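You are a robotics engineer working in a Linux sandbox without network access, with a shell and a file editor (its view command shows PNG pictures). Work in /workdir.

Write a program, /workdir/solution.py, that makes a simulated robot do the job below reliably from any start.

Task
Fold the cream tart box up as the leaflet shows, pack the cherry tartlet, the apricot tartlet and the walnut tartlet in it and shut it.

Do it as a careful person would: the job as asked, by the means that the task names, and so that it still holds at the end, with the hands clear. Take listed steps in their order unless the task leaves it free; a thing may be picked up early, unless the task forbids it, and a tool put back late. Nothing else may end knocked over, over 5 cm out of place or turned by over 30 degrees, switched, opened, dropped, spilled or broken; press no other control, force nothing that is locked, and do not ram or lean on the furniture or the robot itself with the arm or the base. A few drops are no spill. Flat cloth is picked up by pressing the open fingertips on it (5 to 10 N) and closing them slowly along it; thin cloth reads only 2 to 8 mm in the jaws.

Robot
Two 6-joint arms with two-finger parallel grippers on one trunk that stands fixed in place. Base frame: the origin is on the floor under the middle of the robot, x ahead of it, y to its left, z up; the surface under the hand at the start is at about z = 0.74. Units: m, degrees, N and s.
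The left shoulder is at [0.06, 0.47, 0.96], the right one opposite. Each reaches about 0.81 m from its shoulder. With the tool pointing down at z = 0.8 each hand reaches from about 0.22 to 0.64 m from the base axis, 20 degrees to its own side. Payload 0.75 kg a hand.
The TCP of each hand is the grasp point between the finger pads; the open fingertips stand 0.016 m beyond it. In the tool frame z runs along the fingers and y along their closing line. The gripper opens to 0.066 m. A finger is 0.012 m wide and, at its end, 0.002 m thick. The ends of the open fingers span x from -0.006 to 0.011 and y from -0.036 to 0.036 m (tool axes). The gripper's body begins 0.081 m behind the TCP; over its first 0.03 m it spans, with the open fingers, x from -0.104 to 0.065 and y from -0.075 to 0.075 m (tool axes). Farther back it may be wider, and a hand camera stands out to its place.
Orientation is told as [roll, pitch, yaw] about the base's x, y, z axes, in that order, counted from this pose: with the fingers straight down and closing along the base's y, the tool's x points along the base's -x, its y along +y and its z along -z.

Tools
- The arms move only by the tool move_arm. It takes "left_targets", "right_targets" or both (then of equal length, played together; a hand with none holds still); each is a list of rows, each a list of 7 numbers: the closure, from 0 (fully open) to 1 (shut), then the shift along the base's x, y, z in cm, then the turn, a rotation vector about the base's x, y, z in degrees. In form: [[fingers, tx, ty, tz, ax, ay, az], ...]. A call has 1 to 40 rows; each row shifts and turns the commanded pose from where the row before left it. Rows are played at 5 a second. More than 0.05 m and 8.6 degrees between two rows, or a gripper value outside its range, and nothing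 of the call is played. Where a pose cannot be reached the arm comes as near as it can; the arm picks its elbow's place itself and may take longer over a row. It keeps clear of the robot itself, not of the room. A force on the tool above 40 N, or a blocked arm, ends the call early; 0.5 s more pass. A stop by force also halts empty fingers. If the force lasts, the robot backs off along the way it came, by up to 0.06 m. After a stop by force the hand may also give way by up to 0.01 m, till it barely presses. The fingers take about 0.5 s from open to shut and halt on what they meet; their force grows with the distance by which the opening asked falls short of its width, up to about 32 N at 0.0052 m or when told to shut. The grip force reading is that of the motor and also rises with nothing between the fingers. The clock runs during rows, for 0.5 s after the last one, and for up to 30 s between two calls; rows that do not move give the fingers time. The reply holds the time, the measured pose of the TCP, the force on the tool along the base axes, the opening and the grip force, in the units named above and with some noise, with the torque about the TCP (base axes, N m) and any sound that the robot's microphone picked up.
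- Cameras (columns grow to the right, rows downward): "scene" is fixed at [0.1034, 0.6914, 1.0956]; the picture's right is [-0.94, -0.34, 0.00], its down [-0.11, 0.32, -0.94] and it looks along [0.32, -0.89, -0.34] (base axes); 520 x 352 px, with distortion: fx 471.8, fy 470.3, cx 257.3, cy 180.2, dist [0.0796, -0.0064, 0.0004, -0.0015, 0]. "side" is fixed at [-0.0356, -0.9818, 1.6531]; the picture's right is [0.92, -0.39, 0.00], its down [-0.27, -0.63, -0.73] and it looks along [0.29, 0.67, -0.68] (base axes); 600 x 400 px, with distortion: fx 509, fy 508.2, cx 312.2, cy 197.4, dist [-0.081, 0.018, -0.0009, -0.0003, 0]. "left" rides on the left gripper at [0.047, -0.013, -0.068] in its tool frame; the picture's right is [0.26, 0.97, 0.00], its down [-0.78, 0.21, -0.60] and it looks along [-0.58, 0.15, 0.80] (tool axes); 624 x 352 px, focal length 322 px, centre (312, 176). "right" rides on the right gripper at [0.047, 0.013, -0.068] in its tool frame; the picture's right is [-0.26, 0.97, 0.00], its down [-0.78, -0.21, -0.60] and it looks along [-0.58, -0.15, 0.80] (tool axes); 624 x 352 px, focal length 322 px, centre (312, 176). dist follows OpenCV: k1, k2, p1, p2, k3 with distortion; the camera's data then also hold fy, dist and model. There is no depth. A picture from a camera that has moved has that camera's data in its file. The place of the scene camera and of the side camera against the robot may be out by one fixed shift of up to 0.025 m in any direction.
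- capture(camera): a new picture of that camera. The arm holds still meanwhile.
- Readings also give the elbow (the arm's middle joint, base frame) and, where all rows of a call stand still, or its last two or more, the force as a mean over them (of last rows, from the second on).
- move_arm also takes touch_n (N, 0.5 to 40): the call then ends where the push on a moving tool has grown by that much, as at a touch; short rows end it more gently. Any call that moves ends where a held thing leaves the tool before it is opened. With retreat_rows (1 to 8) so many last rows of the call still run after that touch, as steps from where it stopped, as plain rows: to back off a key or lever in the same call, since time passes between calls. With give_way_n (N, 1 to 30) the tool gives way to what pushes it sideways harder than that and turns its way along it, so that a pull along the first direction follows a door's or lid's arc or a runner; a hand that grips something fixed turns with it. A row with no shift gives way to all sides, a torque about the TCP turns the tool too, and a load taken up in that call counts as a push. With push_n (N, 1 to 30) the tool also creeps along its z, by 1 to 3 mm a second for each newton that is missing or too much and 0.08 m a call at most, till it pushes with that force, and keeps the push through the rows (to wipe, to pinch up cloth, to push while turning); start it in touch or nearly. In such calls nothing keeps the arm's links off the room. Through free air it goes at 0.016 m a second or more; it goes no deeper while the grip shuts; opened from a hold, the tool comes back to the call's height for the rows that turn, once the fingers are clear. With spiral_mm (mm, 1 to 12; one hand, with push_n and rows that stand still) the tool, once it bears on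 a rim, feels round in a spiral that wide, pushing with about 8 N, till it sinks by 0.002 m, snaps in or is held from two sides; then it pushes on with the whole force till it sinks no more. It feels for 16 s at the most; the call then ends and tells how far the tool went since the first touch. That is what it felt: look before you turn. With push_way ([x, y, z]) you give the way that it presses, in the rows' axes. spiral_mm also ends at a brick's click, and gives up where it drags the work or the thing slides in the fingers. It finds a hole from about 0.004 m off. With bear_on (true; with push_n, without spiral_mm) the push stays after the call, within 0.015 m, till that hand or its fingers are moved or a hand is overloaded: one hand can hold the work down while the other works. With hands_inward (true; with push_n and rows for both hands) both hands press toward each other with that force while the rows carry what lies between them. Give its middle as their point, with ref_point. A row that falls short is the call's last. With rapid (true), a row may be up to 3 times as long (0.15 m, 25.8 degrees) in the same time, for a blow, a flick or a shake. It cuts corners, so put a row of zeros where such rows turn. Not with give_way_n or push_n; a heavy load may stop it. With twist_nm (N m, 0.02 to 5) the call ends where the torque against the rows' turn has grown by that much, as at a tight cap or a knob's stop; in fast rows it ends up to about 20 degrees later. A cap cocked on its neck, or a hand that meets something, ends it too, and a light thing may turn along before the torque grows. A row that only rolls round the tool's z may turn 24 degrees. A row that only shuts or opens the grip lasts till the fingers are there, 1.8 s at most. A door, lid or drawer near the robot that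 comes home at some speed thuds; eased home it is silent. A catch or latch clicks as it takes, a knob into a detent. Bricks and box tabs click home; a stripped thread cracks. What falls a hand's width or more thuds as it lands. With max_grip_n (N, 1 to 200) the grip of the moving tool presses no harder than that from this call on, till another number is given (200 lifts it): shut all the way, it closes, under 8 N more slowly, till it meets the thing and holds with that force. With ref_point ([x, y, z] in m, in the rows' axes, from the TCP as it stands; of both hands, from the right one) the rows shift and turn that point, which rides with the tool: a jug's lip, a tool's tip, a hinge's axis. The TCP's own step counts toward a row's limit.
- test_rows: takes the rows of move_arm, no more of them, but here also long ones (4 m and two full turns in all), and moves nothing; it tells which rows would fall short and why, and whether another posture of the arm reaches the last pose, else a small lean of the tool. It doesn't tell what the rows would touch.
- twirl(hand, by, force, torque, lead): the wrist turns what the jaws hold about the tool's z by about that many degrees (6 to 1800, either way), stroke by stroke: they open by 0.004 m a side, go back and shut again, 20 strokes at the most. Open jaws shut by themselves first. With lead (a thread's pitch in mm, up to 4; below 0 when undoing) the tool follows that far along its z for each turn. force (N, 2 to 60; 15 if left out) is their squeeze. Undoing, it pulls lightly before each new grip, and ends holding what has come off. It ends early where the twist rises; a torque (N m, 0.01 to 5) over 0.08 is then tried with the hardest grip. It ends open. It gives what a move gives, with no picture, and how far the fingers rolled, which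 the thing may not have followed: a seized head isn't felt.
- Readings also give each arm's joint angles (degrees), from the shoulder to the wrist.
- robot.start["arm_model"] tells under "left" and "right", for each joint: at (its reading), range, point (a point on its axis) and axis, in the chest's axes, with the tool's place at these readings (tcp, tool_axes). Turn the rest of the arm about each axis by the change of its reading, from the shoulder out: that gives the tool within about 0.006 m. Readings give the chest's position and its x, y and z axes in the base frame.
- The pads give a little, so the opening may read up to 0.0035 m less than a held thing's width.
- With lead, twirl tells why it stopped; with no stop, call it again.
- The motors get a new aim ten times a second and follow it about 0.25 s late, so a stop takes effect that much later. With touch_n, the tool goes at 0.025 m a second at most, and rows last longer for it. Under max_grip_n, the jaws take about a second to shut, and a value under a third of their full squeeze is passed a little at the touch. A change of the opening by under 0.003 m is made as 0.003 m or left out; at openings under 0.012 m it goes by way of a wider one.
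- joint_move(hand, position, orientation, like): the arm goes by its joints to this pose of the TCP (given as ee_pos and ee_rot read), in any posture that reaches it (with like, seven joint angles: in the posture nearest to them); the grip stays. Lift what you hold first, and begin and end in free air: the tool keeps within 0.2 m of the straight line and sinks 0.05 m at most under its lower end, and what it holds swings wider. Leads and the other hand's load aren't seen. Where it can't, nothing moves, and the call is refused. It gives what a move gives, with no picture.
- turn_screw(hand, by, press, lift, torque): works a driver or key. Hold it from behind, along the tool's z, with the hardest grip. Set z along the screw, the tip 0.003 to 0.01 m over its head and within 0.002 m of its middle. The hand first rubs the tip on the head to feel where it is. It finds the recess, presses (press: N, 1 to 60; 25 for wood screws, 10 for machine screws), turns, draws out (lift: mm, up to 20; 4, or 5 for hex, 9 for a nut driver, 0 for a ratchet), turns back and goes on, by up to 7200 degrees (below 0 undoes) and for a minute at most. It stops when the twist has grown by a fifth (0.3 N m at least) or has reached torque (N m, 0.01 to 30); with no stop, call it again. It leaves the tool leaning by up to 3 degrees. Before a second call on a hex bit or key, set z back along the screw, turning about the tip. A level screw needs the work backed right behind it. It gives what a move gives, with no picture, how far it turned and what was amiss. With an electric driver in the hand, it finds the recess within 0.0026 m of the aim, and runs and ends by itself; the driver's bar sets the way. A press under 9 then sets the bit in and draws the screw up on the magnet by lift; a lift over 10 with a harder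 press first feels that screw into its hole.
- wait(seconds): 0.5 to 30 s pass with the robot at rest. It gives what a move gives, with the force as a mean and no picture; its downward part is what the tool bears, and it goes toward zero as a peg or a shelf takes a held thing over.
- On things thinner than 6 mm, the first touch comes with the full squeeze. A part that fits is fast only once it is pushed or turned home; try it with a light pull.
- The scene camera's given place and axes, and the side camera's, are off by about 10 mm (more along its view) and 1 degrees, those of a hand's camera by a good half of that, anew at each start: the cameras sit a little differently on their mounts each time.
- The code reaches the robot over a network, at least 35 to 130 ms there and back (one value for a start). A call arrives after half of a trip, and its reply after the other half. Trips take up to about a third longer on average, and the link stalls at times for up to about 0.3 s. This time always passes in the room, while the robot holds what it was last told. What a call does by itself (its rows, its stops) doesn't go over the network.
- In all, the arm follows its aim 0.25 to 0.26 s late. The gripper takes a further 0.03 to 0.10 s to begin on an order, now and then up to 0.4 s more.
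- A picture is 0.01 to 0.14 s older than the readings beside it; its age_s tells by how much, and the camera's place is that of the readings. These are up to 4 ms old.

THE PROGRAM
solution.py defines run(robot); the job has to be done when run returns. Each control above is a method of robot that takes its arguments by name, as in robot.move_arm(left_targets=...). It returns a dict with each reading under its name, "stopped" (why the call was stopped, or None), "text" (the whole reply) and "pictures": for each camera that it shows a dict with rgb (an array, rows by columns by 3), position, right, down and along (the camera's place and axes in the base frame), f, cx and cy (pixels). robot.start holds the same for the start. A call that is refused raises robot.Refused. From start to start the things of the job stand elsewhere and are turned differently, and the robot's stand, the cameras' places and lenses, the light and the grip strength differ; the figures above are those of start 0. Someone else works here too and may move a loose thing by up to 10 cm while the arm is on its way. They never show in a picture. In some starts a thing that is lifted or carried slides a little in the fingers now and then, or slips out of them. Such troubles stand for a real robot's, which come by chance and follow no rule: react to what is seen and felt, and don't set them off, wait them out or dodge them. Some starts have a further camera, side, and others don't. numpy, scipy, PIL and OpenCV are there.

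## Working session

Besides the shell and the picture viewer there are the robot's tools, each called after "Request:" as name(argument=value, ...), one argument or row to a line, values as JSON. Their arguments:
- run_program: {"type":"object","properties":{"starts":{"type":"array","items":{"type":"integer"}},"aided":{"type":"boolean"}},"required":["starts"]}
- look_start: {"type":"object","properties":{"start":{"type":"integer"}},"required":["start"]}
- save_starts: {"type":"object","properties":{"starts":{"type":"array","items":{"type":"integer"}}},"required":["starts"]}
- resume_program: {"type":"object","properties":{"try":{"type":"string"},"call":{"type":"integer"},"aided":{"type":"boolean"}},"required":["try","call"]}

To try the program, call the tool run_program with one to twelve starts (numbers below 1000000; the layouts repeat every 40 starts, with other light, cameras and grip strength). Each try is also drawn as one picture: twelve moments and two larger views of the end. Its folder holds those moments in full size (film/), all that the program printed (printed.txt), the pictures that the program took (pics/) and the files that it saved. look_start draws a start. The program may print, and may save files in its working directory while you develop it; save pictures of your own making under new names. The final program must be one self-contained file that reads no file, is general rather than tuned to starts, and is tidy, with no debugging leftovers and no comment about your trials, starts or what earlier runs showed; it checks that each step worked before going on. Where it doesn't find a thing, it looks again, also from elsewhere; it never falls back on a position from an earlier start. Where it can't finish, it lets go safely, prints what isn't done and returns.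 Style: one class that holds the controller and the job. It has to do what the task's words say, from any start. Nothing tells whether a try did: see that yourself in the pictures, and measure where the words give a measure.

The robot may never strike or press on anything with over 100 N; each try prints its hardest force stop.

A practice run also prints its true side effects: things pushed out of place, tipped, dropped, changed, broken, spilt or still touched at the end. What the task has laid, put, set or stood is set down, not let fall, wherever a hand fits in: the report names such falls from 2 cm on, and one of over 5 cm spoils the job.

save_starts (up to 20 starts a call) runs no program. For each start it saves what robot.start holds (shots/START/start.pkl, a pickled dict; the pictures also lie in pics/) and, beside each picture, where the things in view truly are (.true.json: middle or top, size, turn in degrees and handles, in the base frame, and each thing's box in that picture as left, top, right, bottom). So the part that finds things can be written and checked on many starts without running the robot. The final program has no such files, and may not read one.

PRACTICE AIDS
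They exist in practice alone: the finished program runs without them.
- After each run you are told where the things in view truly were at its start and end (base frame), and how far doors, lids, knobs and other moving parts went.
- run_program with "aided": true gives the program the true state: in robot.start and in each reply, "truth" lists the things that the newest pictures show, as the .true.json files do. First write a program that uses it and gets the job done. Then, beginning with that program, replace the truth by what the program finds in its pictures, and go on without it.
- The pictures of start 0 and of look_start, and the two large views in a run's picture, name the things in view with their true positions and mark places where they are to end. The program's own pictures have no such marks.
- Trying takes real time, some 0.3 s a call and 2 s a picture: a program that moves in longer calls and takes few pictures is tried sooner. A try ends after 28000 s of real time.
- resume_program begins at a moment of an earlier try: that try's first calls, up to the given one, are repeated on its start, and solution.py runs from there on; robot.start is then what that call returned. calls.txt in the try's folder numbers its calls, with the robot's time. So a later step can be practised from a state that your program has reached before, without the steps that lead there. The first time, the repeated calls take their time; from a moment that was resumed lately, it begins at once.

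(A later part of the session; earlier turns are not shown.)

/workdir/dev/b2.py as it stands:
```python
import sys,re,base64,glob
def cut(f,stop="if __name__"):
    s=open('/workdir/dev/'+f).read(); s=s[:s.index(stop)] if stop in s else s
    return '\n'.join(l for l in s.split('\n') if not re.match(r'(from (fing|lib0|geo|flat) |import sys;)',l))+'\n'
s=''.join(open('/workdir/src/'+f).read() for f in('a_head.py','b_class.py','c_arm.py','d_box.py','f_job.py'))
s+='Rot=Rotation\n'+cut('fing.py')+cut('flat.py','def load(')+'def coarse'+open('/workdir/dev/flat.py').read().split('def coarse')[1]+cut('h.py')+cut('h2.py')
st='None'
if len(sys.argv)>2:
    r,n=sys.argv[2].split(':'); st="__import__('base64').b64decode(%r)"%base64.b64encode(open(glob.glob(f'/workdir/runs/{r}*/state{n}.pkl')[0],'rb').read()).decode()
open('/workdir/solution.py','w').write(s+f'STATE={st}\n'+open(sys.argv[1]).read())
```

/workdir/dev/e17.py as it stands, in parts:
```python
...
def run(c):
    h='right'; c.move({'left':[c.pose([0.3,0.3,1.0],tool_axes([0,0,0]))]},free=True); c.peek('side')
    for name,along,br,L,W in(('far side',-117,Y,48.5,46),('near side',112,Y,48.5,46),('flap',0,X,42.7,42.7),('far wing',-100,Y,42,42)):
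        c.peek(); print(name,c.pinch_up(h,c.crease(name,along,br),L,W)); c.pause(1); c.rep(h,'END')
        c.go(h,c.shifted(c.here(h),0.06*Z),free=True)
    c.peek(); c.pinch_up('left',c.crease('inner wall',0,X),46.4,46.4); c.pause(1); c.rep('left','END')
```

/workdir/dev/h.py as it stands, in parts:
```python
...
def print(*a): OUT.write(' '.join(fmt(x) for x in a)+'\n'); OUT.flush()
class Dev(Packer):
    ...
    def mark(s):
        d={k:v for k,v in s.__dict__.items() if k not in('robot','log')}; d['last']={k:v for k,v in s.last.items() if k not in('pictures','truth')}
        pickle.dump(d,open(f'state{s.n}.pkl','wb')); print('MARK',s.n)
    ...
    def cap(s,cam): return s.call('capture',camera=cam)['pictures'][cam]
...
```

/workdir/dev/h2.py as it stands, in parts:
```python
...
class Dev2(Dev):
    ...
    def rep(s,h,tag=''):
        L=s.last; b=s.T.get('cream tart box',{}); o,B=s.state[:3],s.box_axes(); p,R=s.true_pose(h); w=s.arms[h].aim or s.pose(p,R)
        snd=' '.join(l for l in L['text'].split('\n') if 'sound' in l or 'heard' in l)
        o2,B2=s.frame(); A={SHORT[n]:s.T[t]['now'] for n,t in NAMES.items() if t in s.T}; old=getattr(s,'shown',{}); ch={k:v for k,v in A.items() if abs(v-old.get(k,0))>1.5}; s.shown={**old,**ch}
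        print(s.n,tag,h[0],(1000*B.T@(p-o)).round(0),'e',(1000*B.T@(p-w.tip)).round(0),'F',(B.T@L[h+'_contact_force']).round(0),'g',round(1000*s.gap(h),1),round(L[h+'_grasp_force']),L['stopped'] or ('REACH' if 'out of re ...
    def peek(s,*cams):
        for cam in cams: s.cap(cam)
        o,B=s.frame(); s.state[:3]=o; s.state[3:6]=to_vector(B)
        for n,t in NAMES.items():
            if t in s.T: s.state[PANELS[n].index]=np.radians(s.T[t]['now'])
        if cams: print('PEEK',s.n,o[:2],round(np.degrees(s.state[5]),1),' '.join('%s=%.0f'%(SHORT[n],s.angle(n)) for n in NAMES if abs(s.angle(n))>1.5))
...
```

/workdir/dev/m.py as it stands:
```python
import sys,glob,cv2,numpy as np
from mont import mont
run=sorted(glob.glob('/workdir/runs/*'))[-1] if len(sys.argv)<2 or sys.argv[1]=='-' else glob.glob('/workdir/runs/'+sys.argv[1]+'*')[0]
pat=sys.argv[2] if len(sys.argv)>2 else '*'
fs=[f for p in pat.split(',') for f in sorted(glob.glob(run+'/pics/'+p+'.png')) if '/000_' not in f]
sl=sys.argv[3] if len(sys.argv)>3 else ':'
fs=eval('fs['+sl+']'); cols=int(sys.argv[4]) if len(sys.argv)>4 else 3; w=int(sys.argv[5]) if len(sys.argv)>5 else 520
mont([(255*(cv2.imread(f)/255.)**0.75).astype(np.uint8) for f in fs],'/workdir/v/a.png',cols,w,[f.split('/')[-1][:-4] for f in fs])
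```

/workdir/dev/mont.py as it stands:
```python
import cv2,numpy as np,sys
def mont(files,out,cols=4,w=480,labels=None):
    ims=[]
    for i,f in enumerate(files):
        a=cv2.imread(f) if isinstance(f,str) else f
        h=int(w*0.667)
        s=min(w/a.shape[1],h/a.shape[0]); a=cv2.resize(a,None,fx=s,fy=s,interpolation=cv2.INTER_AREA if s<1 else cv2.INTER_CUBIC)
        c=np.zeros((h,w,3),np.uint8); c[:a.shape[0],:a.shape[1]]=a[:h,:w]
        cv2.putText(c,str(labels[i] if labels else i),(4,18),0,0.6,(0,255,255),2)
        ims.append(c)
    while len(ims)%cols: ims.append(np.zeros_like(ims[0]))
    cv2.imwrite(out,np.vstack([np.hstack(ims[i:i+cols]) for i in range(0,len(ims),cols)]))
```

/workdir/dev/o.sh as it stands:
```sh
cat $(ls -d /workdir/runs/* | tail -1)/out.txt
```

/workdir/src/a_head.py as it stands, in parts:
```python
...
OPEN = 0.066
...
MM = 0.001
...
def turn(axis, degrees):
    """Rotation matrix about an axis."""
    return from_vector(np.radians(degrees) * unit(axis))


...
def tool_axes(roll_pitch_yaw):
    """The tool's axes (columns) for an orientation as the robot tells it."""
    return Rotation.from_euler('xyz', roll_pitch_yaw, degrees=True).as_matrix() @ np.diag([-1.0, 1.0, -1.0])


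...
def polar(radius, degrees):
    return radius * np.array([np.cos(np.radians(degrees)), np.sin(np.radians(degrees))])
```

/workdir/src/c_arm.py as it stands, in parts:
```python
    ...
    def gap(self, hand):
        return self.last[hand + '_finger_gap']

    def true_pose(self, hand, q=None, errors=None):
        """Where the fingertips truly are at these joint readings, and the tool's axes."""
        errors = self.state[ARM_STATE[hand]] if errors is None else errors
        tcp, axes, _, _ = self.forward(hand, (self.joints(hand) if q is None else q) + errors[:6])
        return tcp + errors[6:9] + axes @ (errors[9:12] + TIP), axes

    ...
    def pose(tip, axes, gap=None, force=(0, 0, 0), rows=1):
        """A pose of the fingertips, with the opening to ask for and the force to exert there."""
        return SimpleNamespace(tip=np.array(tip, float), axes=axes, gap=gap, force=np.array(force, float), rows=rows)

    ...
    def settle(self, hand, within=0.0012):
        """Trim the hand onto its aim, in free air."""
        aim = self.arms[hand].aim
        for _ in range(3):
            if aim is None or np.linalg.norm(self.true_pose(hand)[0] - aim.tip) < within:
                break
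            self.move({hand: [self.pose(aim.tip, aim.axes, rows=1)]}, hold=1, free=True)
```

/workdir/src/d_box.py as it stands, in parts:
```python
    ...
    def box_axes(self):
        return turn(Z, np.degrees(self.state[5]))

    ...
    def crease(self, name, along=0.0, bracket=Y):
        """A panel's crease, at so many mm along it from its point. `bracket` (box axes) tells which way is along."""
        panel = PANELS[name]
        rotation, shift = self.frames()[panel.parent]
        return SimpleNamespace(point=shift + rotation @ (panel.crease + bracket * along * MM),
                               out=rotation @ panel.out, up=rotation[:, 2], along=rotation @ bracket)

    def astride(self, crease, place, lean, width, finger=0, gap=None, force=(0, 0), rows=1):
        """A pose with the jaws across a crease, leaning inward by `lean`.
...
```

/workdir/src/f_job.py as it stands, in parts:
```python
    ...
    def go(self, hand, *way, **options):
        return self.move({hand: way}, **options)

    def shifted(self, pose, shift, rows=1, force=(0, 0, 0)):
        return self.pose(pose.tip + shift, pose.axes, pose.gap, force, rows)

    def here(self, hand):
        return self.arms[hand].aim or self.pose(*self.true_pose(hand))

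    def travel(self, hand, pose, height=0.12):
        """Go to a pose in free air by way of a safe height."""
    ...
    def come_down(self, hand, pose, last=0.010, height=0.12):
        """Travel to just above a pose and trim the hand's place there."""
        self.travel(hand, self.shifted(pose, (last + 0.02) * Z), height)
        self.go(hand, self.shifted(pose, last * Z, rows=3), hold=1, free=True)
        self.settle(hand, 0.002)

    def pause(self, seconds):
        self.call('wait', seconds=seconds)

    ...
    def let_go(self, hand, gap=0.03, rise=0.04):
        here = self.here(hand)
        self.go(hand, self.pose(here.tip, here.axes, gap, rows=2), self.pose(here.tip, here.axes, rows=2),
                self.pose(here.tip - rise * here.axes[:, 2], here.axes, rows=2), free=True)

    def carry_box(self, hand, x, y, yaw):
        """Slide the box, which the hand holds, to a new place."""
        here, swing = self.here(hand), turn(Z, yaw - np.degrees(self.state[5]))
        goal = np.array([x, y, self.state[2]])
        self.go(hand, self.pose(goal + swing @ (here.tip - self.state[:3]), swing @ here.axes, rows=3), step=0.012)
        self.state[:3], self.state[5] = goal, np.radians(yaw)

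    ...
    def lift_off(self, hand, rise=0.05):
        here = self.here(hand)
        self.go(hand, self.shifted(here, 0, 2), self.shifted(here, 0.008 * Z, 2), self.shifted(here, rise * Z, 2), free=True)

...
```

Request:
resume_program(
  try="046_start8",
  call=157,
  aided=true,
)

```text
start 8: the program ran to its end; ended at 393 s after 8 calls; force stops 0; side effects: tart box is still touched; tart box front is still touched; tart box inner is still touched; picture: runs/047_start8/film.png
truly, at the start (base frame, m): cream tart box middle [0.391, -0.061, 0.741], turned 169.0 degrees; cherry tartlet middle [0.416, 0.274, 0.754], turned -110.0 degrees; cream tart box inside top [0.391, -0.063, 0.743], turned 169.0 degrees; apricot tartlet middle [0.492, 0.242, 0.754], turned -70.0 degrees; walnut tartlet middle [0.567, 0.21, 0.754], turned -30.0 degrees; cream tart box right side middle [0.271, -0.039, 0.741], turned to 0.0 degrees (shut 90.0, open 0.0); cream tart box back wall middle [0.37, -0.176, 0.741], turned to -0.0 degrees (shut 90.0, open 0.0); black baking tray middle [0.492, 0.242, 0.746], turned -110.0 degrees; cream tart box right back ear middle [0.25, -0.153, 0.741], turned to 0.0 degrees (shut 90.0, open 0.0); cream tart box inner wall middle [0.423, 0.109, 0.741], turned to 0.0 degrees (shut 90.0, open 0.0); cream tart box front wall middle [0.413, 0.054, 0.741], turned to -0.0 degrees (shut 90.0, open 0.0); cream tart box right front ear middle [0.292, 0.077, 0.741], turned to -0.0 degrees (shut 90.0, open 0.0); cream tart box left side middle [0.512, -0.083, 0.741], turned to 0.0 degrees (shut 90.0, open 0.0); cream tart box wall top middle [0.418, 0.082, 0.741], turned to -0.0 degrees (shut 90.0, open 0.0); cream tart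 box left back ear middle [0.491, -0.198, 0.741], turned to 0.0 degrees (shut 90.0, open 0.0); cream tart box lid middle [0.35, -0.285, 0.741], turned to 0.0 degrees (shut 90.0, open 0.0)
truly, at the end (base frame, m): cream tart box middle [0.331, -0.128, 0.741], turned -172.0 degrees; cherry tartlet middle [0.416, 0.274, 0.754], turned -110.0 degrees; cream tart box inside top [0.331, -0.129, 0.743], turned -172.0 degrees; apricot tartlet middle [0.492, 0.242, 0.754], turned -70.0 degrees; walnut tartlet middle [0.567, 0.21, 0.754], turned -30.0 degrees; cream tart box front wall middle [0.319, -0.037, 0.767], turned to 90.5 degrees (shut 90.0, open 0.0); cream tart box inner wall middle [0.32, -0.043, 0.77], turned to 119.4 degrees (shut 90.0, open 0.0); cream tart box wall top middle [0.319, -0.04, 0.793], turned to 60.1 degrees (shut 90.0, open 0.0); cream tart box back wall middle [0.346, -0.243, 0.741], turned to 0.0 degrees (shut 90.0, open 0.0); cream tart box right front ear middle [0.251, -0.049, 0.768], turned to 90.0 degrees (shut 90.0, open 0.0); cream tart box left front ear middle [0.388, -0.031, 0.768], turned to 90.0 degrees (shut 90.0, open 0.0); cream tart box left back ear middle [0.413, -0.208, 0.767], turned to 86.1 degrees (shut 90.0, open 0.0); cream tart box right back ear middle [0.273, -0.226, 0.767], turned to 86.0 degrees (shut 90.0, open 0.0); cream tart box left side middle [0.428, -0.115, 0.767], turned to 87.9 degrees (shut 90.0, open 0.0); cream tart box right side middle [0.233, -0.14, 0.767], turned to 87.9 degrees (shut 90.0, open 0.0); cream tart box lid middle [0.361, -0.354, 0.742], turned to -0.0 degrees (shut 90.0, open 0.0)
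truly, parts that move: cream tart box right side turns from 90 (shut) to 0 (open) degrees: 0 at the start, 0 to 87.9 on the way, 87.9 at the end; cream tart box back wall turns from 90 (shut) to 0 (open) degrees: -0 at the start, -0 to -0 on the way, 0 at the end; cream tart box right back ear turns from 90 (shut) to 0 (open) degrees: 0 at the start, 0 to 86 on the way, 86 at the end; cream tart box inner wall turns from 90 (shut) to 0 (open) degrees: 0 at the start, 0 to 124.9 on the way, 119.4 at the end; cream tart box front wall turns from 90 (shut) to 0 (open) degrees: -0 at the start, -0 to 90.6 on the way, 90.5 at the end; cream tart box right front ear turns from 90 (shut) to 0 (open) degrees: -0 at the start, -0 to 91.4 on the way, 90 at the end; cream tart box left side turns from 90 (shut) to 0 (open) degrees: 0 at the start, 0 to 87.9 on the way, 87.9 at the end; cream tart box wall top turns from 90 (shut) to 0 (open) degrees: -0 at the start, -1.5 to 60.1 on the way, 60.1 at the end
```

```bash
cd /workdir; sh dev/o.sh
```

```text
158  l [3 88 27] e [3 2 10] F [-1 7 32] g 8.2 33   | [1 0 0]  WT=60 IW=120
159  l [3 89 26] e [3 1 -1] F [5 -10 1] g 8.2 33   | [1 0 0]  
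160  l [1 87 26] e [1 -1 -1] F [5 -9 0] g 13.7 1   | [1 0 0]  WT=53 IW=117 nfe=90
161  l [-4 90 7] e [-4 2 -12] F [1 -5 5] g 11.4 3   | [1 0 0]  WT=58 IW=121
162  l [-5 92 7] e [-5 4 -13] F [-1 -5 0] g 8.4 20   | [0 2 1]  WT=59
163  l [-5 92 7] e [-5 3 -5] F [0 -2 21] g 8.6 21   | [0 2 1]  
164  l [-5 92 7] e [-5 3 -5] F [1 -6 12] g 8.6 21   | [0 2 1]  IW=119
MARK 165
MARK 165
```

```bash
cd /workdir; cat > dev/e28.py <<'E'
@guard
def run(c):
    cr=c.crease('front wall',0,X); h='left'
    def Q(z,f,gap,lean=-3,v=-3.4,rows=3): return c.astride(cr,(v,z),lean,10,0,gap,(0,-f),rows)
    c.go(h,Q(27,3,0),Q(27,0,0,-25),hold=2,max_grip_n=17)
    h='right'; c.lift_off(h,0.07); cr=c.crease('front wall',-50,X)
    def R(v,z,f=0,rows=3): return c.astride(cr,(v,z),58,0,0,0,(0,-f),rows)
    c.go(h,R(-70,75),R(-1,68),hold=1,free=True); c.settle(h); c.rep(h); c.cap('side'); c.mark()
    for f in(3,10,18,26,33):
        c.go(h,R(-1,56,f),hold=4)
    c.pause(6); c.rep(h); print(c.last['text']); c.cap('side'); c.mark()
E
python3 dev/b2.py dev/e28.py 046:157
```

```text
(no output)
```

Request:
resume_program(
  try="046_start8",
  call=157,
  aided=true,
)

```text
start 8: the program ran to its end; ended at 401 s after 14 calls; force stops 0; side effects: tart box front is still touched; tart box inner is still touched; tart box is still touched; picture: runs/048_start8/film.png
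truly, at the start (base frame, m): cream tart box middle [0.391, -0.061, 0.741], turned 169.0 degrees; cherry tartlet middle [0.416, 0.274, 0.754], turned -110.0 degrees; cream tart box inside top [0.391, -0.063, 0.743], turned 169.0 degrees; apricot tartlet middle [0.492, 0.242, 0.754], turned -70.0 degrees; walnut tartlet middle [0.567, 0.21, 0.754], turned -30.0 degrees; cream tart box right side middle [0.271, -0.039, 0.741], turned to 0.0 degrees (shut 90.0, open 0.0); cream tart box back wall middle [0.37, -0.176, 0.741], turned to -0.0 degrees (shut 90.0, open 0.0); black baking tray middle [0.492, 0.242, 0.746], turned -110.0 degrees; cream tart box right back ear middle [0.25, -0.153, 0.741], turned to 0.0 degrees (shut 90.0, open 0.0); cream tart box inner wall middle [0.423, 0.109, 0.741], turned to 0.0 degrees (shut 90.0, open 0.0); cream tart box front wall middle [0.413, 0.054, 0.741], turned to -0.0 degrees (shut 90.0, open 0.0); cream tart box right front ear middle [0.292, 0.077, 0.741], turned to -0.0 degrees (shut 90.0, open 0.0); cream tart box left side middle [0.512, -0.083, 0.741], turned to 0.0 degrees (shut 90.0, open 0.0); cream tart box wall top middle [0.418, 0.082, 0.741], turned to -0.0 degrees (shut 90.0, open 0.0); cream tart box left back ear middle [0.491, -0.198, 0.741], turned to 0.0 degrees (shut 90.0, open 0.0); cream tart box lid middle [0.35, -0.285, 0.741], turned to 0.0 degrees (shut 90.0, open 0.0)
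truly, at the end (base frame, m): cream tart box middle [0.327, -0.132, 0.752], turned -172.0 degrees; cherry tartlet middle [0.416, 0.274, 0.754], turned -110.0 degrees; cream tart box inside top [0.328, -0.134, 0.754], turned -172.0 degrees; apricot tartlet middle [0.492, 0.242, 0.754], turned -70.0 degrees; walnut tartlet middle [0.567, 0.21, 0.754], turned -30.0 degrees; cream tart box wall top middle [0.314, -0.039, 0.794], turned to 48.0 degrees (shut 90.0, open 0.0); cream tart box inner wall middle [0.315, -0.048, 0.773], turned to 121.5 degrees (shut 90.0, open 0.0); cream tart box front wall middle [0.314, -0.039, 0.766], turned to 90.2 degrees (shut 90.0, open 0.0); cream tart box right side middle [0.229, -0.143, 0.777], turned to 87.9 degrees (shut 90.0, open 0.0); cream tart box left side middle [0.424, -0.115, 0.777], turned to 87.9 degrees (shut 90.0, open 0.0); cream tart box right back ear middle [0.27, -0.227, 0.789], turned to 86.9 degrees (shut 90.0, open 0.0); cream tart box back wall middle [0.344, -0.247, 0.765], turned to -3.1 degrees (shut 90.0, open 0.0); cream tart box left back ear middle [0.409, -0.208, 0.789], turned to 86.1 degrees (shut 90.0, open 0.0); cream tart box lid middle [0.359, -0.357, 0.769], turned to -2.0 degrees (shut 90.0, open 0.0); cream tart box right lid wing middle [0.248, -0.376, 0.77], turned to 0.1 degrees (shut 90.0, open 0.0); black baking tray middle [0.492, 0.242, 0.746], turned -110.0 degrees
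truly, parts that move: cream tart box right side turns from 90 (shut) to 0 (open) degrees: 0 at the start, 0 to 87.9 on the way, 87.9 at the end; cream tart box back wall turns from 90 (shut) to 0 (open) degrees: -0 at the start, -3.1 to -0 on the way, -3.1 at the end; cream tart box right back ear turns from 90 (shut) to 0 (open) degrees: 0 at the start, 0 to 139.7 on the way, 86.9 at the end; cream tart box inner wall turns from 90 (shut) to 0 (open) degrees: 0 at the start, 0 to 123.3 on the way, 121.5 at the end; cream tart box front wall turns from 90 (shut) to 0 (open) degrees: -0 at the start, -0 to 90.6 on the way, 90.2 at the end; cream tart box right front ear turns from 90 (shut) to 0 (open) degrees: -0 at the start, -0 to -0 on the way, -0 at the end; cream tart box left side turns from 90 (shut) to 0 (open) degrees: 0 at the start, 0 to 87.9 on the way, 87.9 at the end; cream tart box wall top turns from 90 (shut) to 0 (open) degrees: -0 at the start, -0 to 56.1 on the way, 48 at the end
```

```bash
cd /workdir; sh dev/o.sh | cut -c1-260; python3 dev/m.py - '*' ':' 2 624
```

```text
158  l [2 86 28] e [2 -2 -1] F [4 -12 -5] g 16.9 17   | [0 1 1]  WT=39
163  r [-50 90 70] e [0 0 0] F [-2 -2 4] g 0.0 8   | [-5 -2 -1] 11 WT=51 IW=122 BW=-2 nbe=134
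MARK 164
165  r [-51 88 52] e [-1 -2 -5] F [-2 -3 3] g 0.0 7   | [-5 -3 0] 13 WT=54 nbe=87
166  r [-51 85 47] e [-1 -6 -11] F [0 0 -2] g 0.0 7   | [-5 -3 0] 15 WT=56
167  r [-52 82 42] e [-2 -9 -16] F [1 2 2] g 0.0 7   | [-4 -3 0] 14 
168  r [-54 75 32] e [-4 -16 -26] F [3 1 4] g 0.0 8   | [-3 -4 1] 11 WT=51 LID=-2
169  r [-58 68 20] e [-8 -23 -37] F [1 2 4] g 0.0 7   | [-4 -1 1] 7 WT=48
170  r [-59 68 19] e [-9 -23 -38] F [0 3 4] g 0.0 7   | [-4 -1 1] 7 
clock: 400.7
left_ee_pos: [0.3146, -0.0409, 0.7798]
left_ee_rot: [-23.8, -3.6, 2.3]
left_contact_force: [0.2, -2.3, -1.6]
left_mean force: [0.53, -3.6, -1.96]
left_ft_torque: [0.31, 0.07, 0.07]
left_finger_gap: 0.0135
left_grasp_force: 19.4
left_joint angles: [60.9, 43.4, 0.0, 82.2, 14.3, 32.3, 51.7]
left_elbow: [0.181, 0.2519, 1.1369]
right_ee_pos: [0.2618, -0.0853, 0.7625]
right_ee_rot: [47.6, -0.5, 9.3]
right_contact_force: [0.0, 2.9, 3.9]
right_mean force: [1.06, 2.72, 3.9]
right_ft_torque: [-0.25, 0.0, -0.02]
right_finger_gap: 0.0
right_grasp_force: 7.0
right_joint angles: [46.8, 33.9, 0.0, 124.3, 106.3, 37.4, -61.8]
right_elbow: [0.208, -0.3119, 1.1762]
chest position: [-0.0, -0.0001, 0.96]
chest axes: [[1.0, 0.0, 0.0], [0.0, 1.0, 0.0], [0.0, 0.0, 1.0]]
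MARK 171
MARK 171
```

View /workdir/v/a.png

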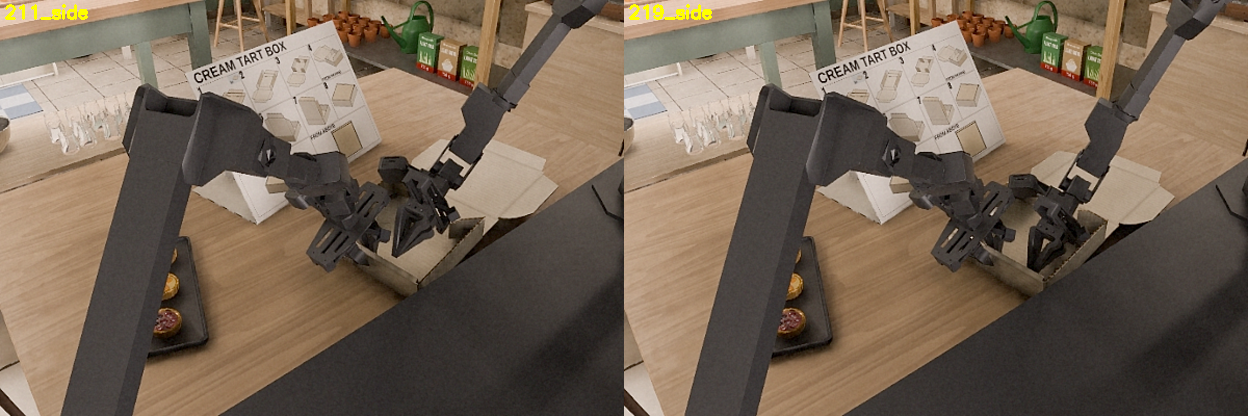

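```bash
cd /workdir; cat > dev/e29.py <<'E'
def pinch(c,hand,crease,length,span,spare,press=22,grip=17,top=42):
    width=span+spare
    def edge(lean,press,outside,push=0,gap=None,rows=2): return c.astride(crease,(length+outside,-0.5),lean,width,1,gap,(-push,-press),rows)
    def rolled(lean,press,gap=0,rows=2): return c.astride(crease,(length+outside-width,1.0),lean,width-2,-1,gap,(0,-press),rows)
    c.come_down(hand,edge(-6,0,8),height=0.04); c.go(hand,edge(-6,2,8,rows=3)); c.go(hand,edge(-6,1,-6,1,rows=3),hold=1)
    outside=((c.true_pose(hand)[0]-crease.point)@crease.out+c.gap(hand)/2)/MM-length
    c.go(hand,edge(-3,8,outside,push=1),edge(-1.5,press,outside),hold=1)
    c.go(hand,edge(-1.5,press,outside,gap=0,rows=1),hold=3,max_grip_n=grip); c.cap(hand)
    for l in(6,14,26,top): c.go(hand,rolled(l,press))
    c.cap(hand)
    if c.gap(hand)>0.03: c.pause(3); c.go(hand,rolled(24,10,rows=4),rolled(24,0,gap=min(width+10,66),rows=3))
    c.go(hand,c.pose(c.here(hand).tip+0.022*Z,c.here(hand).axes,OPEN,rows=2))
@guard
def run(c):
    h='right'; c.travel('left',c.pose([0.3,0.2,0.95],tool_axes([0,0,0]))); c.peek()
    pinch(c,h,c.crease('wall top',0,X),53.3,53.3,6,28)
    c.peek('side'); c.mark()
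E
python3 dev/b2.py dev/e29.py 039:108
```

```text
(no output)
```

Request:
resume_program(
  try="039_start8",
  call=108,
  aided=true,
)

```text
start 8: the program ran to its end; ended at 287 s after 16 calls; force stops 0; side effects: none; picture: runs/049_start8/film.png
truly, at the start (base frame, m): cream tart box middle [0.391, -0.061, 0.741], turned 169.0 degrees; cherry tartlet middle [0.416, 0.274, 0.754], turned -110.0 degrees; cream tart box inside top [0.391, -0.063, 0.743], turned 169.0 degrees; apricot tartlet middle [0.492, 0.242, 0.754], turned -70.0 degrees; walnut tartlet middle [0.567, 0.21, 0.754], turned -30.0 degrees; cream tart box right side middle [0.271, -0.039, 0.741], turned to 0.0 degrees (shut 90.0, open 0.0); cream tart box back wall middle [0.37, -0.176, 0.741], turned to -0.0 degrees (shut 90.0, open 0.0); black baking tray middle [0.492, 0.242, 0.746], turned -110.0 degrees; cream tart box right back ear middle [0.25, -0.153, 0.741], turned to 0.0 degrees (shut 90.0, open 0.0); cream tart box inner wall middle [0.423, 0.109, 0.741], turned to 0.0 degrees (shut 90.0, open 0.0); cream tart box front wall middle [0.413, 0.054, 0.741], turned to -0.0 degrees (shut 90.0, open 0.0); cream tart box right front ear middle [0.292, 0.077, 0.741], turned to -0.0 degrees (shut 90.0, open 0.0); cream tart box left side middle [0.512, -0.083, 0.741], turned to 0.0 degrees (shut 90.0, open 0.0); cream tart box wall top middle [0.418, 0.082, 0.741], turned to -0.0 degrees (shut 90.0, open 0.0); cream tart box left back ear middle [0.491, -0.198, 0.741], turned to 0.0 degrees (shut 90.0, open 0.0); cream tart box lid middle [0.35, -0.285, 0.741], turned to 0.0 degrees (shut 90.0, open 0.0)
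truly, at the end (base frame, m): cream tart box middle [0.369, -0.24, 0.742], turned -176.0 degrees; cherry tartlet middle [0.416, 0.274, 0.754], turned -110.0 degrees; cream tart box inside top [0.369, -0.242, 0.743], turned -176.0 degrees; apricot tartlet middle [0.492, 0.242, 0.754], turned -70.0 degrees; walnut tartlet middle [0.567, 0.21, 0.754], turned -30.0 degrees; cream tart box inner wall middle [0.357, -0.068, 0.742], turned to 0.1 degrees (shut 90.0, open 0.0); cream tart box wall top middle [0.359, -0.096, 0.742], turned to 0.1 degrees (shut 90.0, open 0.0); cream tart box front wall middle [0.361, -0.124, 0.742], turned to -0.0 degrees (shut 90.0, open 0.0); cream tart box left front ear middle [0.435, -0.145, 0.771], turned to 86.2 degrees (shut 90.0, open 0.0); cream tart box right front ear middle [0.29, -0.155, 0.771], turned to 86.0 degrees (shut 90.0, open 0.0); cream tart box left side middle [0.47, -0.233, 0.766], turned to 80.4 degrees (shut 90.0, open 0.0); cream tart box right side middle [0.267, -0.247, 0.766], turned to 80.3 degrees (shut 90.0, open 0.0); cream tart box left back ear middle [0.449, -0.325, 0.771], turned to 86.5 degrees (shut 90.0, open 0.0); cream tart box right back ear middle [0.301, -0.335, 0.771], turned to 86.3 degrees (shut 90.0, open 0.0); cream tart box back wall middle [0.377, -0.357, 0.741], turned to 0.0 degrees (shut 90.0, open 0.0); black baking tray middle [0.492, 0.242, 0.746], turned -110.0 degrees
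truly, parts that move: cream tart box right side turns from 90 (shut) to 0 (open) degrees: 0 at the start, 0 to 80.4 on the way, 80.3 at the end; cream tart box back wall turns from 90 (shut) to 0 (open) degrees: -0 at the start, -0.1 to -0 on the way, 0 at the end; cream tart box right back ear turns from 90 (shut) to 0 (open) degrees: 0 at the start, 0 to 86.6 on the way, 86.3 at the end; cream tart box inner wall turns from 90 (shut) to 0 (open) degrees: 0 at the start, 0 to 9.4 on the way, 0.1 at the end; cream tart box front wall turns from 90 (shut) to 0 (open) degrees: -0 at the start, -0.4 to -0 on the way, -0 at the end; cream tart box right front ear turns from 90 (shut) to 0 (open) degrees: -0 at the start, -0 to 86.2 on the way, 86 at the end; cream tart box left side turns from 90 (shut) to 0 (open) degrees: 0 at the start, 0 to 80.5 on the way, 80.4 at the end; cream tart box wall top turns from 90 (shut) to 0 (open) degrees: -0 at the start, -0 to 9.3 on the way, 0.1 at the end
```

```bash
cd /workdir; sh dev/o.sh | cut -c1-260; python3 dev/m.py - '*right' ':' 2 624
```

```text
113  r [0 172 4] e [0 -2 0] F [-1 -1 5] g 58.5 0   | [0 0 0]  ns=80
114  r [0 159 4] e [0 -1 1] F [4 7 -3] g 59.1 1   | [1 -7 0]  
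115  r [0 158 3] e [0 0 2] F [3 5 22] g 59.1 0   | [1 -7 0]  
116  r [0 158 3] e [0 -1 1] F [-2 -4 30] g 58.7 15   | [1 -7 0]  
118  r [-1 157 6] e [-1 0 1] F [6 9 18] g 58.5 15   | [2 -8 0]  WT=5 IW=5
119  r [-2 155 11] e [-2 -1 2] F [6 9 18] g 58.0 15   | [3 -9 1]  WT=9 IW=9
120  r [-3 148 11] e [-3 -7 -3] F [2 3 20] g 32.5 0   | [1 -12 1]  WT=0 IW=0
121  r [-4 137 5] e [-4 -13 -16] F [0 -1 23] g 0.0 0   | [2 -8 2]  
123  r [-6 154 42] e [-6 4 -1] F [2 3 -4] g 65.7 0   | [-2 -16 1]  
PEEK 124 [0.369 -0.24] 3.9 fs=80 ffe=86 fbe=86 ns=80 nfe=86 nbe=86
MARK 124
MARK 124
```

View /workdir/v/a.png

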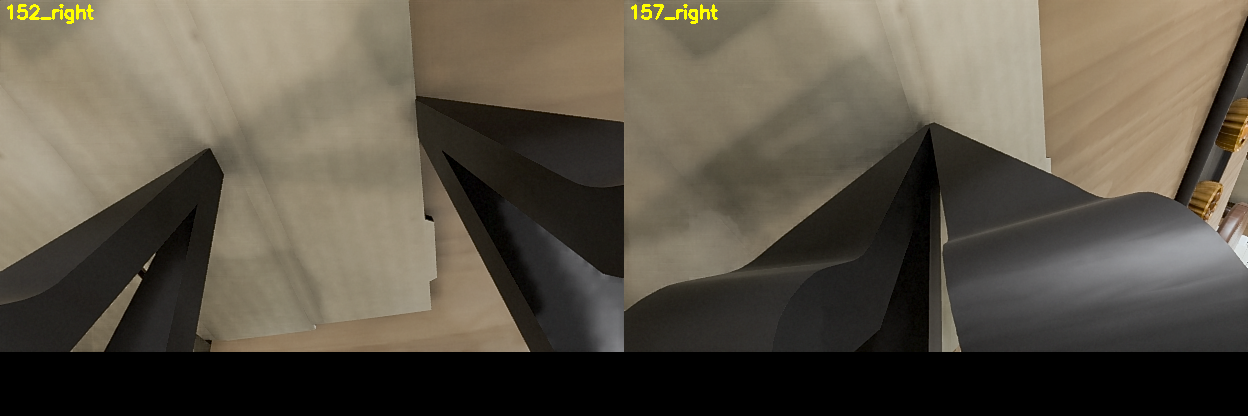

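```bash
cd /workdir; cat > dev/e29.py <<'E'
def pinch(c,hand,crease,length,span,spare,press=22,grip=17,top=42):
    width=span+spare
    def edge(lean,press,outside,push=0,gap=None,rows=2): return c.astride(crease,(length+outside,-0.5),lean,width,1,gap,(-push,-press),rows)
    def rolled(lean,press,gap=0,rows=2): return c.astride(crease,(length+outside-width,1.0),lean,width-2,-1,gap,(0,-press),rows)
    c.come_down(hand,edge(-6,0,8),height=0.04); c.go(hand,edge(-6,2,8,rows=3)); c.go(hand,edge(-6,1,-6,1,rows=3),hold=1)
    outside=((c.true_pose(hand)[0]-crease.point)@crease.out+c.gap(hand)/2)/MM-length
    c.go(hand,edge(-3,8,outside,push=1),edge(-2.5,press,outside),hold=1)
    print('lean',np.degrees(np.arcsin(c.true_pose(hand)[1][:,2]@crease.out)))
    c.go(hand,edge(-2.5,press,outside,gap=0,rows=1),hold=3,max_grip_n=grip)
    print('lean',np.degrees(np.arcsin(c.true_pose(hand)[1][:,2]@crease.out)))
    c.go(hand,rolled(12,press-4),rolled(top,press-10,rows=4),max_grip_n=200)
    c.cap(hand)
    if c.gap(hand)>0.03: c.pause(3); c.rep(hand); c.go(hand,rolled(24,10,rows=4),rolled(24,0,gap=min(width+10,66),rows=3))
    c.go(hand,c.pose(c.here(hand).tip+0.022*Z,c.here(hand).axes,OPEN,rows=2))
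@guard
def run(c):
    h='right'; c.travel('left',c.pose([0.3,0.2,0.95],tool_axes([0,0,0]))); c.peek()
    pinch(c,h,c.crease('wall top',0,X),53.3,53.3,4,28,22)
    c.peek('side'); c.mark()
E
python3 dev/b2.py dev/e29.py 039:108
```

```text
(no output)
```

Request:
resume_program(
  try="039_start8",
  call=108,
  aided=true,
)

```text
start 8: the program ran to its end; ended at 285 s after 13 calls; force stops 0; side effects: none; picture: runs/050_start8/film.png
truly, at the start (base frame, m): cream tart box middle [0.391, -0.061, 0.741], turned 169.0 degrees; cherry tartlet middle [0.416, 0.274, 0.754], turned -110.0 degrees; cream tart box inside top [0.391, -0.063, 0.743], turned 169.0 degrees; apricot tartlet middle [0.492, 0.242, 0.754], turned -70.0 degrees; walnut tartlet middle [0.567, 0.21, 0.754], turned -30.0 degrees; cream tart box right side middle [0.271, -0.039, 0.741], turned to 0.0 degrees (shut 90.0, open 0.0); cream tart box back wall middle [0.37, -0.176, 0.741], turned to -0.0 degrees (shut 90.0, open 0.0); black baking tray middle [0.492, 0.242, 0.746], turned -110.0 degrees; cream tart box right back ear middle [0.25, -0.153, 0.741], turned to 0.0 degrees (shut 90.0, open 0.0); cream tart box inner wall middle [0.423, 0.109, 0.741], turned to 0.0 degrees (shut 90.0, open 0.0); cream tart box front wall middle [0.413, 0.054, 0.741], turned to -0.0 degrees (shut 90.0, open 0.0); cream tart box right front ear middle [0.292, 0.077, 0.741], turned to -0.0 degrees (shut 90.0, open 0.0); cream tart box left side middle [0.512, -0.083, 0.741], turned to 0.0 degrees (shut 90.0, open 0.0); cream tart box wall top middle [0.418, 0.082, 0.741], turned to -0.0 degrees (shut 90.0, open 0.0); cream tart box left back ear middle [0.491, -0.198, 0.741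], turned to 0.0 degrees (shut 90.0, open 0.0); cream tart box lid middle [0.35, -0.285, 0.741], turned to 0.0 degrees (shut 90.0, open 0.0)
truly, at the end (base frame, m): cream tart box middle [0.372, -0.264, 0.742], turned -176.0 degrees; cherry tartlet middle [0.416, 0.274, 0.754], turned -110.0 degrees; cream tart box inside top [0.372, -0.266, 0.743], turned -176.0 degrees; apricot tartlet middle [0.492, 0.242, 0.754], turned -70.0 degrees; walnut tartlet middle [0.567, 0.21, 0.754], turned -30.0 degrees; cream tart box inner wall middle [0.359, -0.092, 0.742], turned to 0.1 degrees (shut 90.0, open 0.0); cream tart box wall top middle [0.361, -0.119, 0.742], turned to -0.1 degrees (shut 90.0, open 0.0); cream tart box front wall middle [0.363, -0.148, 0.742], turned to -0.0 degrees (shut 90.0, open 0.0); cream tart box left front ear middle [0.438, -0.169, 0.771], turned to 86.0 degrees (shut 90.0, open 0.0); cream tart box right front ear middle [0.292, -0.179, 0.771], turned to 85.8 degrees (shut 90.0, open 0.0); cream tart box left side middle [0.473, -0.256, 0.766], turned to 80.4 degrees (shut 90.0, open 0.0); cream tart box right side middle [0.271, -0.272, 0.766], turned to 80.3 degrees (shut 90.0, open 0.0); cream tart box left back ear middle [0.453, -0.348, 0.771], turned to 86.4 degrees (shut 90.0, open 0.0); cream tart box right back ear middle [0.305, -0.36, 0.771], turned to 86.2 degrees (shut 90.0, open 0.0); black baking tray middle [0.492, 0.242, 0.746], turned -110.0 degrees; cream tart box back wall middle [0.381, -0.381, 0.741], turned to 0.0 degrees (shut 90.0, open 0.0)
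truly, parts that move: cream tart box right side turns from 90 (shut) to 0 (open) degrees: 0 at the start, 0 to 80.4 on the way, 80.3 at the end; cream tart box back wall turns from 90 (shut) to 0 (open) degrees: -0 at the start, -0.1 to -0 on the way, 0 at the end; cream tart box right back ear turns from 90 (shut) to 0 (open) degrees: 0 at the start, 0 to 86.6 on the way, 86.2 at the end; cream tart box inner wall turns from 90 (shut) to 0 (open) degrees: 0 at the start, -0.3 to 0.2 on the way, 0.1 at the end; cream tart box front wall turns from 90 (shut) to 0 (open) degrees: -0 at the start, -0.4 to -0 on the way, -0 at the end; cream tart box right front ear turns from 90 (shut) to 0 (open) degrees: -0 at the start, -0 to 86.2 on the way, 85.8 at the end; cream tart box left side turns from 90 (shut) to 0 (open) degrees: 0 at the start, 0 to 80.5 on the way, 80.4 at the end; cream tart box wall top turns from 90 (shut) to 0 (open) degrees: -0 at the start, -0.1 to 0.6 on the way, -0.1 at the end
```

```bash
cd /workdir; sh dev/o.sh | cut -c1-260
```

```text
114  r [-1 173 3] e [-1 -1 0] F [0 -1 5] g 56.8 0   | [0 0 0]  ns=80
115  r [0 161 4] e [0 0 1] F [4 8 -2] g 57.2 0   | [1 -6 0]  
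116  r [0 161 2] e [0 0 0] F [5 7 19] g 57.0 0   | [1 -6 0]  
lean -2.3327788445610254
117  r [0 160 2] e [0 -1 0] F [-2 -2 28] g 56.6 19   | [1 -6 0]  
lean -2.729954239201558
118  r [-8 144 4] e [-8 -9 -16] F [1 2 8] g 0.0 19   | [0 -27 2]  
120  r [0 152 42] e [0 -1 0] F [3 3 -5] g 65.9 0   | [0 -40 1]  
PEEK 121 [0.372 -0.264] 4.2 fs=80 ffe=86 fbe=86 ns=80 nfe=86 nbe=86
MARK 121
MARK 121
```

```bash
cd /workdir; cat > dev/e30.py <<'E'
@guard
def run(c):
    h='right'; c.travel('left',c.pose([0.3,0.2,0.95],tool_axes([0,0,0]))); c.peek()
    def S(lean,gap,f=0,rows=3): return c.astride(c.crease('far side',30),polar(24,90+lean),lean,0,0,gap,(0,-f),rows)
    c.travel(h,c.shifted(S(-10,34),0.045*Z),0.1); c.go(h,S(-10,34),hold=1,free=True); c.go(h,S(-10,0.5),hold=2,max_grip_n=25)
    c.carry_box(h,0.32,-0.125,0); c.rep(h); c.peek(); c.mark()
    p=S(-18,None); B=c.box_axes(); c.go(h,c.pose(p.tip+0.045*Z,turn(B[:,0],6.5)@p.axes,rows=6),hold=2); c.cap('side')
    print([(k,t['centre']) for k,t in c.T.items() if k in('inner wall','lid','right side')])
    cr=c.crease('front wall',20,X)
    def L(v,z,lean=-50,f=(0,0),rows=3): return c.astride(cr,(v,z),lean,50,1,None,f,rows)
    c.travel('left',L(125,25),0.1); c.go('left',L(78,22),hold=1); c.cap('left'); c.mark()
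    c.go(h,S(-10,None,0,6),S(-10,None,10)); c.cap('left')
    for b in(25,40,55,70): c.go('left',L(*(polar(82,b)+polar(2,b-90)),f=polar(2,b+100)))
    c.pause(4); c.go('left',L(*polar(84,35),rows=5),L(125,35)); c.let_go(h); c.peek('side'); c.mark()
E
python3 dev/b2.py dev/e30.py 039:108
```

```text
(no output)
```

Request:
resume_program(
  try="039_start8",
  call=108,
  aided=true,
)

```text
start 8: the program ran to its end; ended at 302 s after 20 calls; force stops 0; side effects: none; picture: runs/051_start8/film.png
truly, at the start (base frame, m): cream tart box middle [0.391, -0.061, 0.741], turned 169.0 degrees; cherry tartlet middle [0.416, 0.274, 0.754], turned -110.0 degrees; cream tart box inside top [0.391, -0.063, 0.743], turned 169.0 degrees; apricot tartlet middle [0.492, 0.242, 0.754], turned -70.0 degrees; walnut tartlet middle [0.567, 0.21, 0.754], turned -30.0 degrees; cream tart box right side middle [0.271, -0.039, 0.741], turned to 0.0 degrees (shut 90.0, open 0.0); cream tart box back wall middle [0.37, -0.176, 0.741], turned to -0.0 degrees (shut 90.0, open 0.0); black baking tray middle [0.492, 0.242, 0.746], turned -110.0 degrees; cream tart box right back ear middle [0.25, -0.153, 0.741], turned to 0.0 degrees (shut 90.0, open 0.0); cream tart box inner wall middle [0.423, 0.109, 0.741], turned to 0.0 degrees (shut 90.0, open 0.0); cream tart box front wall middle [0.413, 0.054, 0.741], turned to -0.0 degrees (shut 90.0, open 0.0); cream tart box right front ear middle [0.292, 0.077, 0.741], turned to -0.0 degrees (shut 90.0, open 0.0); cream tart box left side middle [0.512, -0.083, 0.741], turned to 0.0 degrees (shut 90.0, open 0.0); cream tart box wall top middle [0.418, 0.082, 0.741], turned to -0.0 degrees (shut 90.0, open 0.0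); cream tart box left back ear middle [0.491, -0.198, 0.741], turned to 0.0 degrees (shut 90.0, open 0.0); cream tart box lid middle [0.35, -0.285, 0.741], turned to 0.0 degrees (shut 90.0, open 0.0)
truly, at the end (base frame, m): cream tart box middle [0.321, -0.13, 0.742], turned -179.0 degrees; cherry tartlet middle [0.416, 0.274, 0.754], turned -110.0 degrees; cream tart box inside top [0.321, -0.132, 0.743], turned -179.0 degrees; apricot tartlet middle [0.492, 0.242, 0.754], turned -70.0 degrees; walnut tartlet middle [0.567, 0.21, 0.754], turned -30.0 degrees; cream tart box inner wall middle [0.317, 0.028, 0.789], turned to 1.4 degrees (shut 90.0, open 0.0); cream tart box left side middle [0.423, -0.127, 0.766], turned to 79.5 degrees (shut 90.0, open 0.0); cream tart box left front ear middle [0.392, -0.038, 0.771], turned to 86.3 degrees (shut 90.0, open 0.0); cream tart box wall top middle [0.318, 0.006, 0.772], turned to 1.4 degrees (shut 90.0, open 0.0); cream tart box front wall middle [0.319, -0.018, 0.756], turned to 34.5 degrees (shut 90.0, open 0.0); cream tart box left back ear middle [0.398, -0.218, 0.771], turned to 86.8 degrees (shut 90.0, open 0.0); cream tart box right front ear middle [0.246, -0.042, 0.771], turned to 86.1 degrees (shut 90.0, open 0.0); cream tart box back wall middle [0.324, -0.247, 0.742], turned to 0.0 degrees (shut 90.0, open 0.0); cream tart box right side middle [0.22, -0.132, 0.766], turned to 80.3 degrees (shut 90.0, open 0.0); black baking tray middle [0.492, 0.242, 0.746], turned -110.0 degrees; cream tart box right back ear middle [0.25, -0.222, 0.771], turned to 86.6 degrees (shut 90.0, open 0.0)
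truly, parts that move: cream tart box right side turns from 90 (shut) to 0 (open) degrees: 0 at the start, 0 to 80.4 on the way, 80.3 at the end; cream tart box back wall turns from 90 (shut) to 0 (open) degrees: -0 at the start, -0.1 to 1.3 on the way, 0 at the end; cream tart box right back ear turns from 90 (shut) to 0 (open) degrees: 0 at the start, 0 to 86.6 on the way, 86.6 at the end; cream tart box inner wall turns from 90 (shut) to 0 (open) degrees: 0 at the start, 0 to 6.7 on the way, 1.4 at the end; cream tart box front wall turns from 90 (shut) to 0 (open) degrees: -0 at the start, -0.4 to 65.6 on the way, 34.5 at the end; cream tart box right front ear turns from 90 (shut) to 0 (open) degrees: -0 at the start, -0 to 86.2 on the way, 86.1 at the end; cream tart box left side turns from 90 (shut) to 0 (open) degrees: 0 at the start, 0 to 83.1 on the way, 79.5 at the end; cream tart box wall top turns from 90 (shut) to 0 (open) degrees: -0 at the start, -0 to 7.8 on the way, 1.4 at the end
```

```bash
cd /workdir; sh dev/o.sh | cut -c1-260; python3 dev/m.py - '*' ':' 2 624
```

```text
112  r [102 30 26] e [0 0 0] F [8 4 0] g 1.9 33   | [2 0 0]  ns=80
113  r [58 125 26] e [0 -1 1] F [-7 -8 0] g 1.7 33   | [-44 98 -2]  
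113  r [102 29 26] e [0 -1 1] F [-7 -8 0] g 1.7 33   | [1 -3 1]  
MARK 113
114  r [105 31 71] e [0 1 1] F [3 3 -4] g 1.7 33   | [2 1 0] 8 fs=68
[('right side', [0.22, -0.131, 0.794]), ('inner wall', [0.318, 0.045, 0.797]), ('lid', [0.382, -0.452, 0.741])]
117  l [21 152 43] e [1 -2 1] F [-2 3 2] g 50.3 0   | [2 2 0] 8 
MARK 118
119  r [101 30 25] e [-1 0 -1] F [2 1 11] g 1.7 33   | [1 -1 0] 3 FW=14 WT=6 IW=6 fs=82
121  l [21 150 52] e [1 -1 -1] F [-1 3 -6] g 50.7 1   | [1 -2 0] 3 FW=18
122  l [22 139 70] e [2 -1 -1] F [0 3 -5] g 50.7 2   | [1 -2 0] 3 FW=32
123  l [22 125 86] e [2 0 -1] F [2 2 -6] g 50.7 1   | [1 -2 0] 3 FW=47
124  l [20 104 96] e [0 -1 -1] F [-3 6 0] g 50.7 1   | [0 -2 0] 1 FW=65
126  l [21 199 55] e [1 -1 -1] F [3 -4 -4] g 50.3 0   | [0 -2 0]  FW=34 WT=1 IW=1 fs=80
PEEK 128 [0.321 -0.13] 1.3 FW=34 fs=80 ffe=86 fbe=87 ns=80 nfe=86 nbe=87
MARK 128
MARK 128
```

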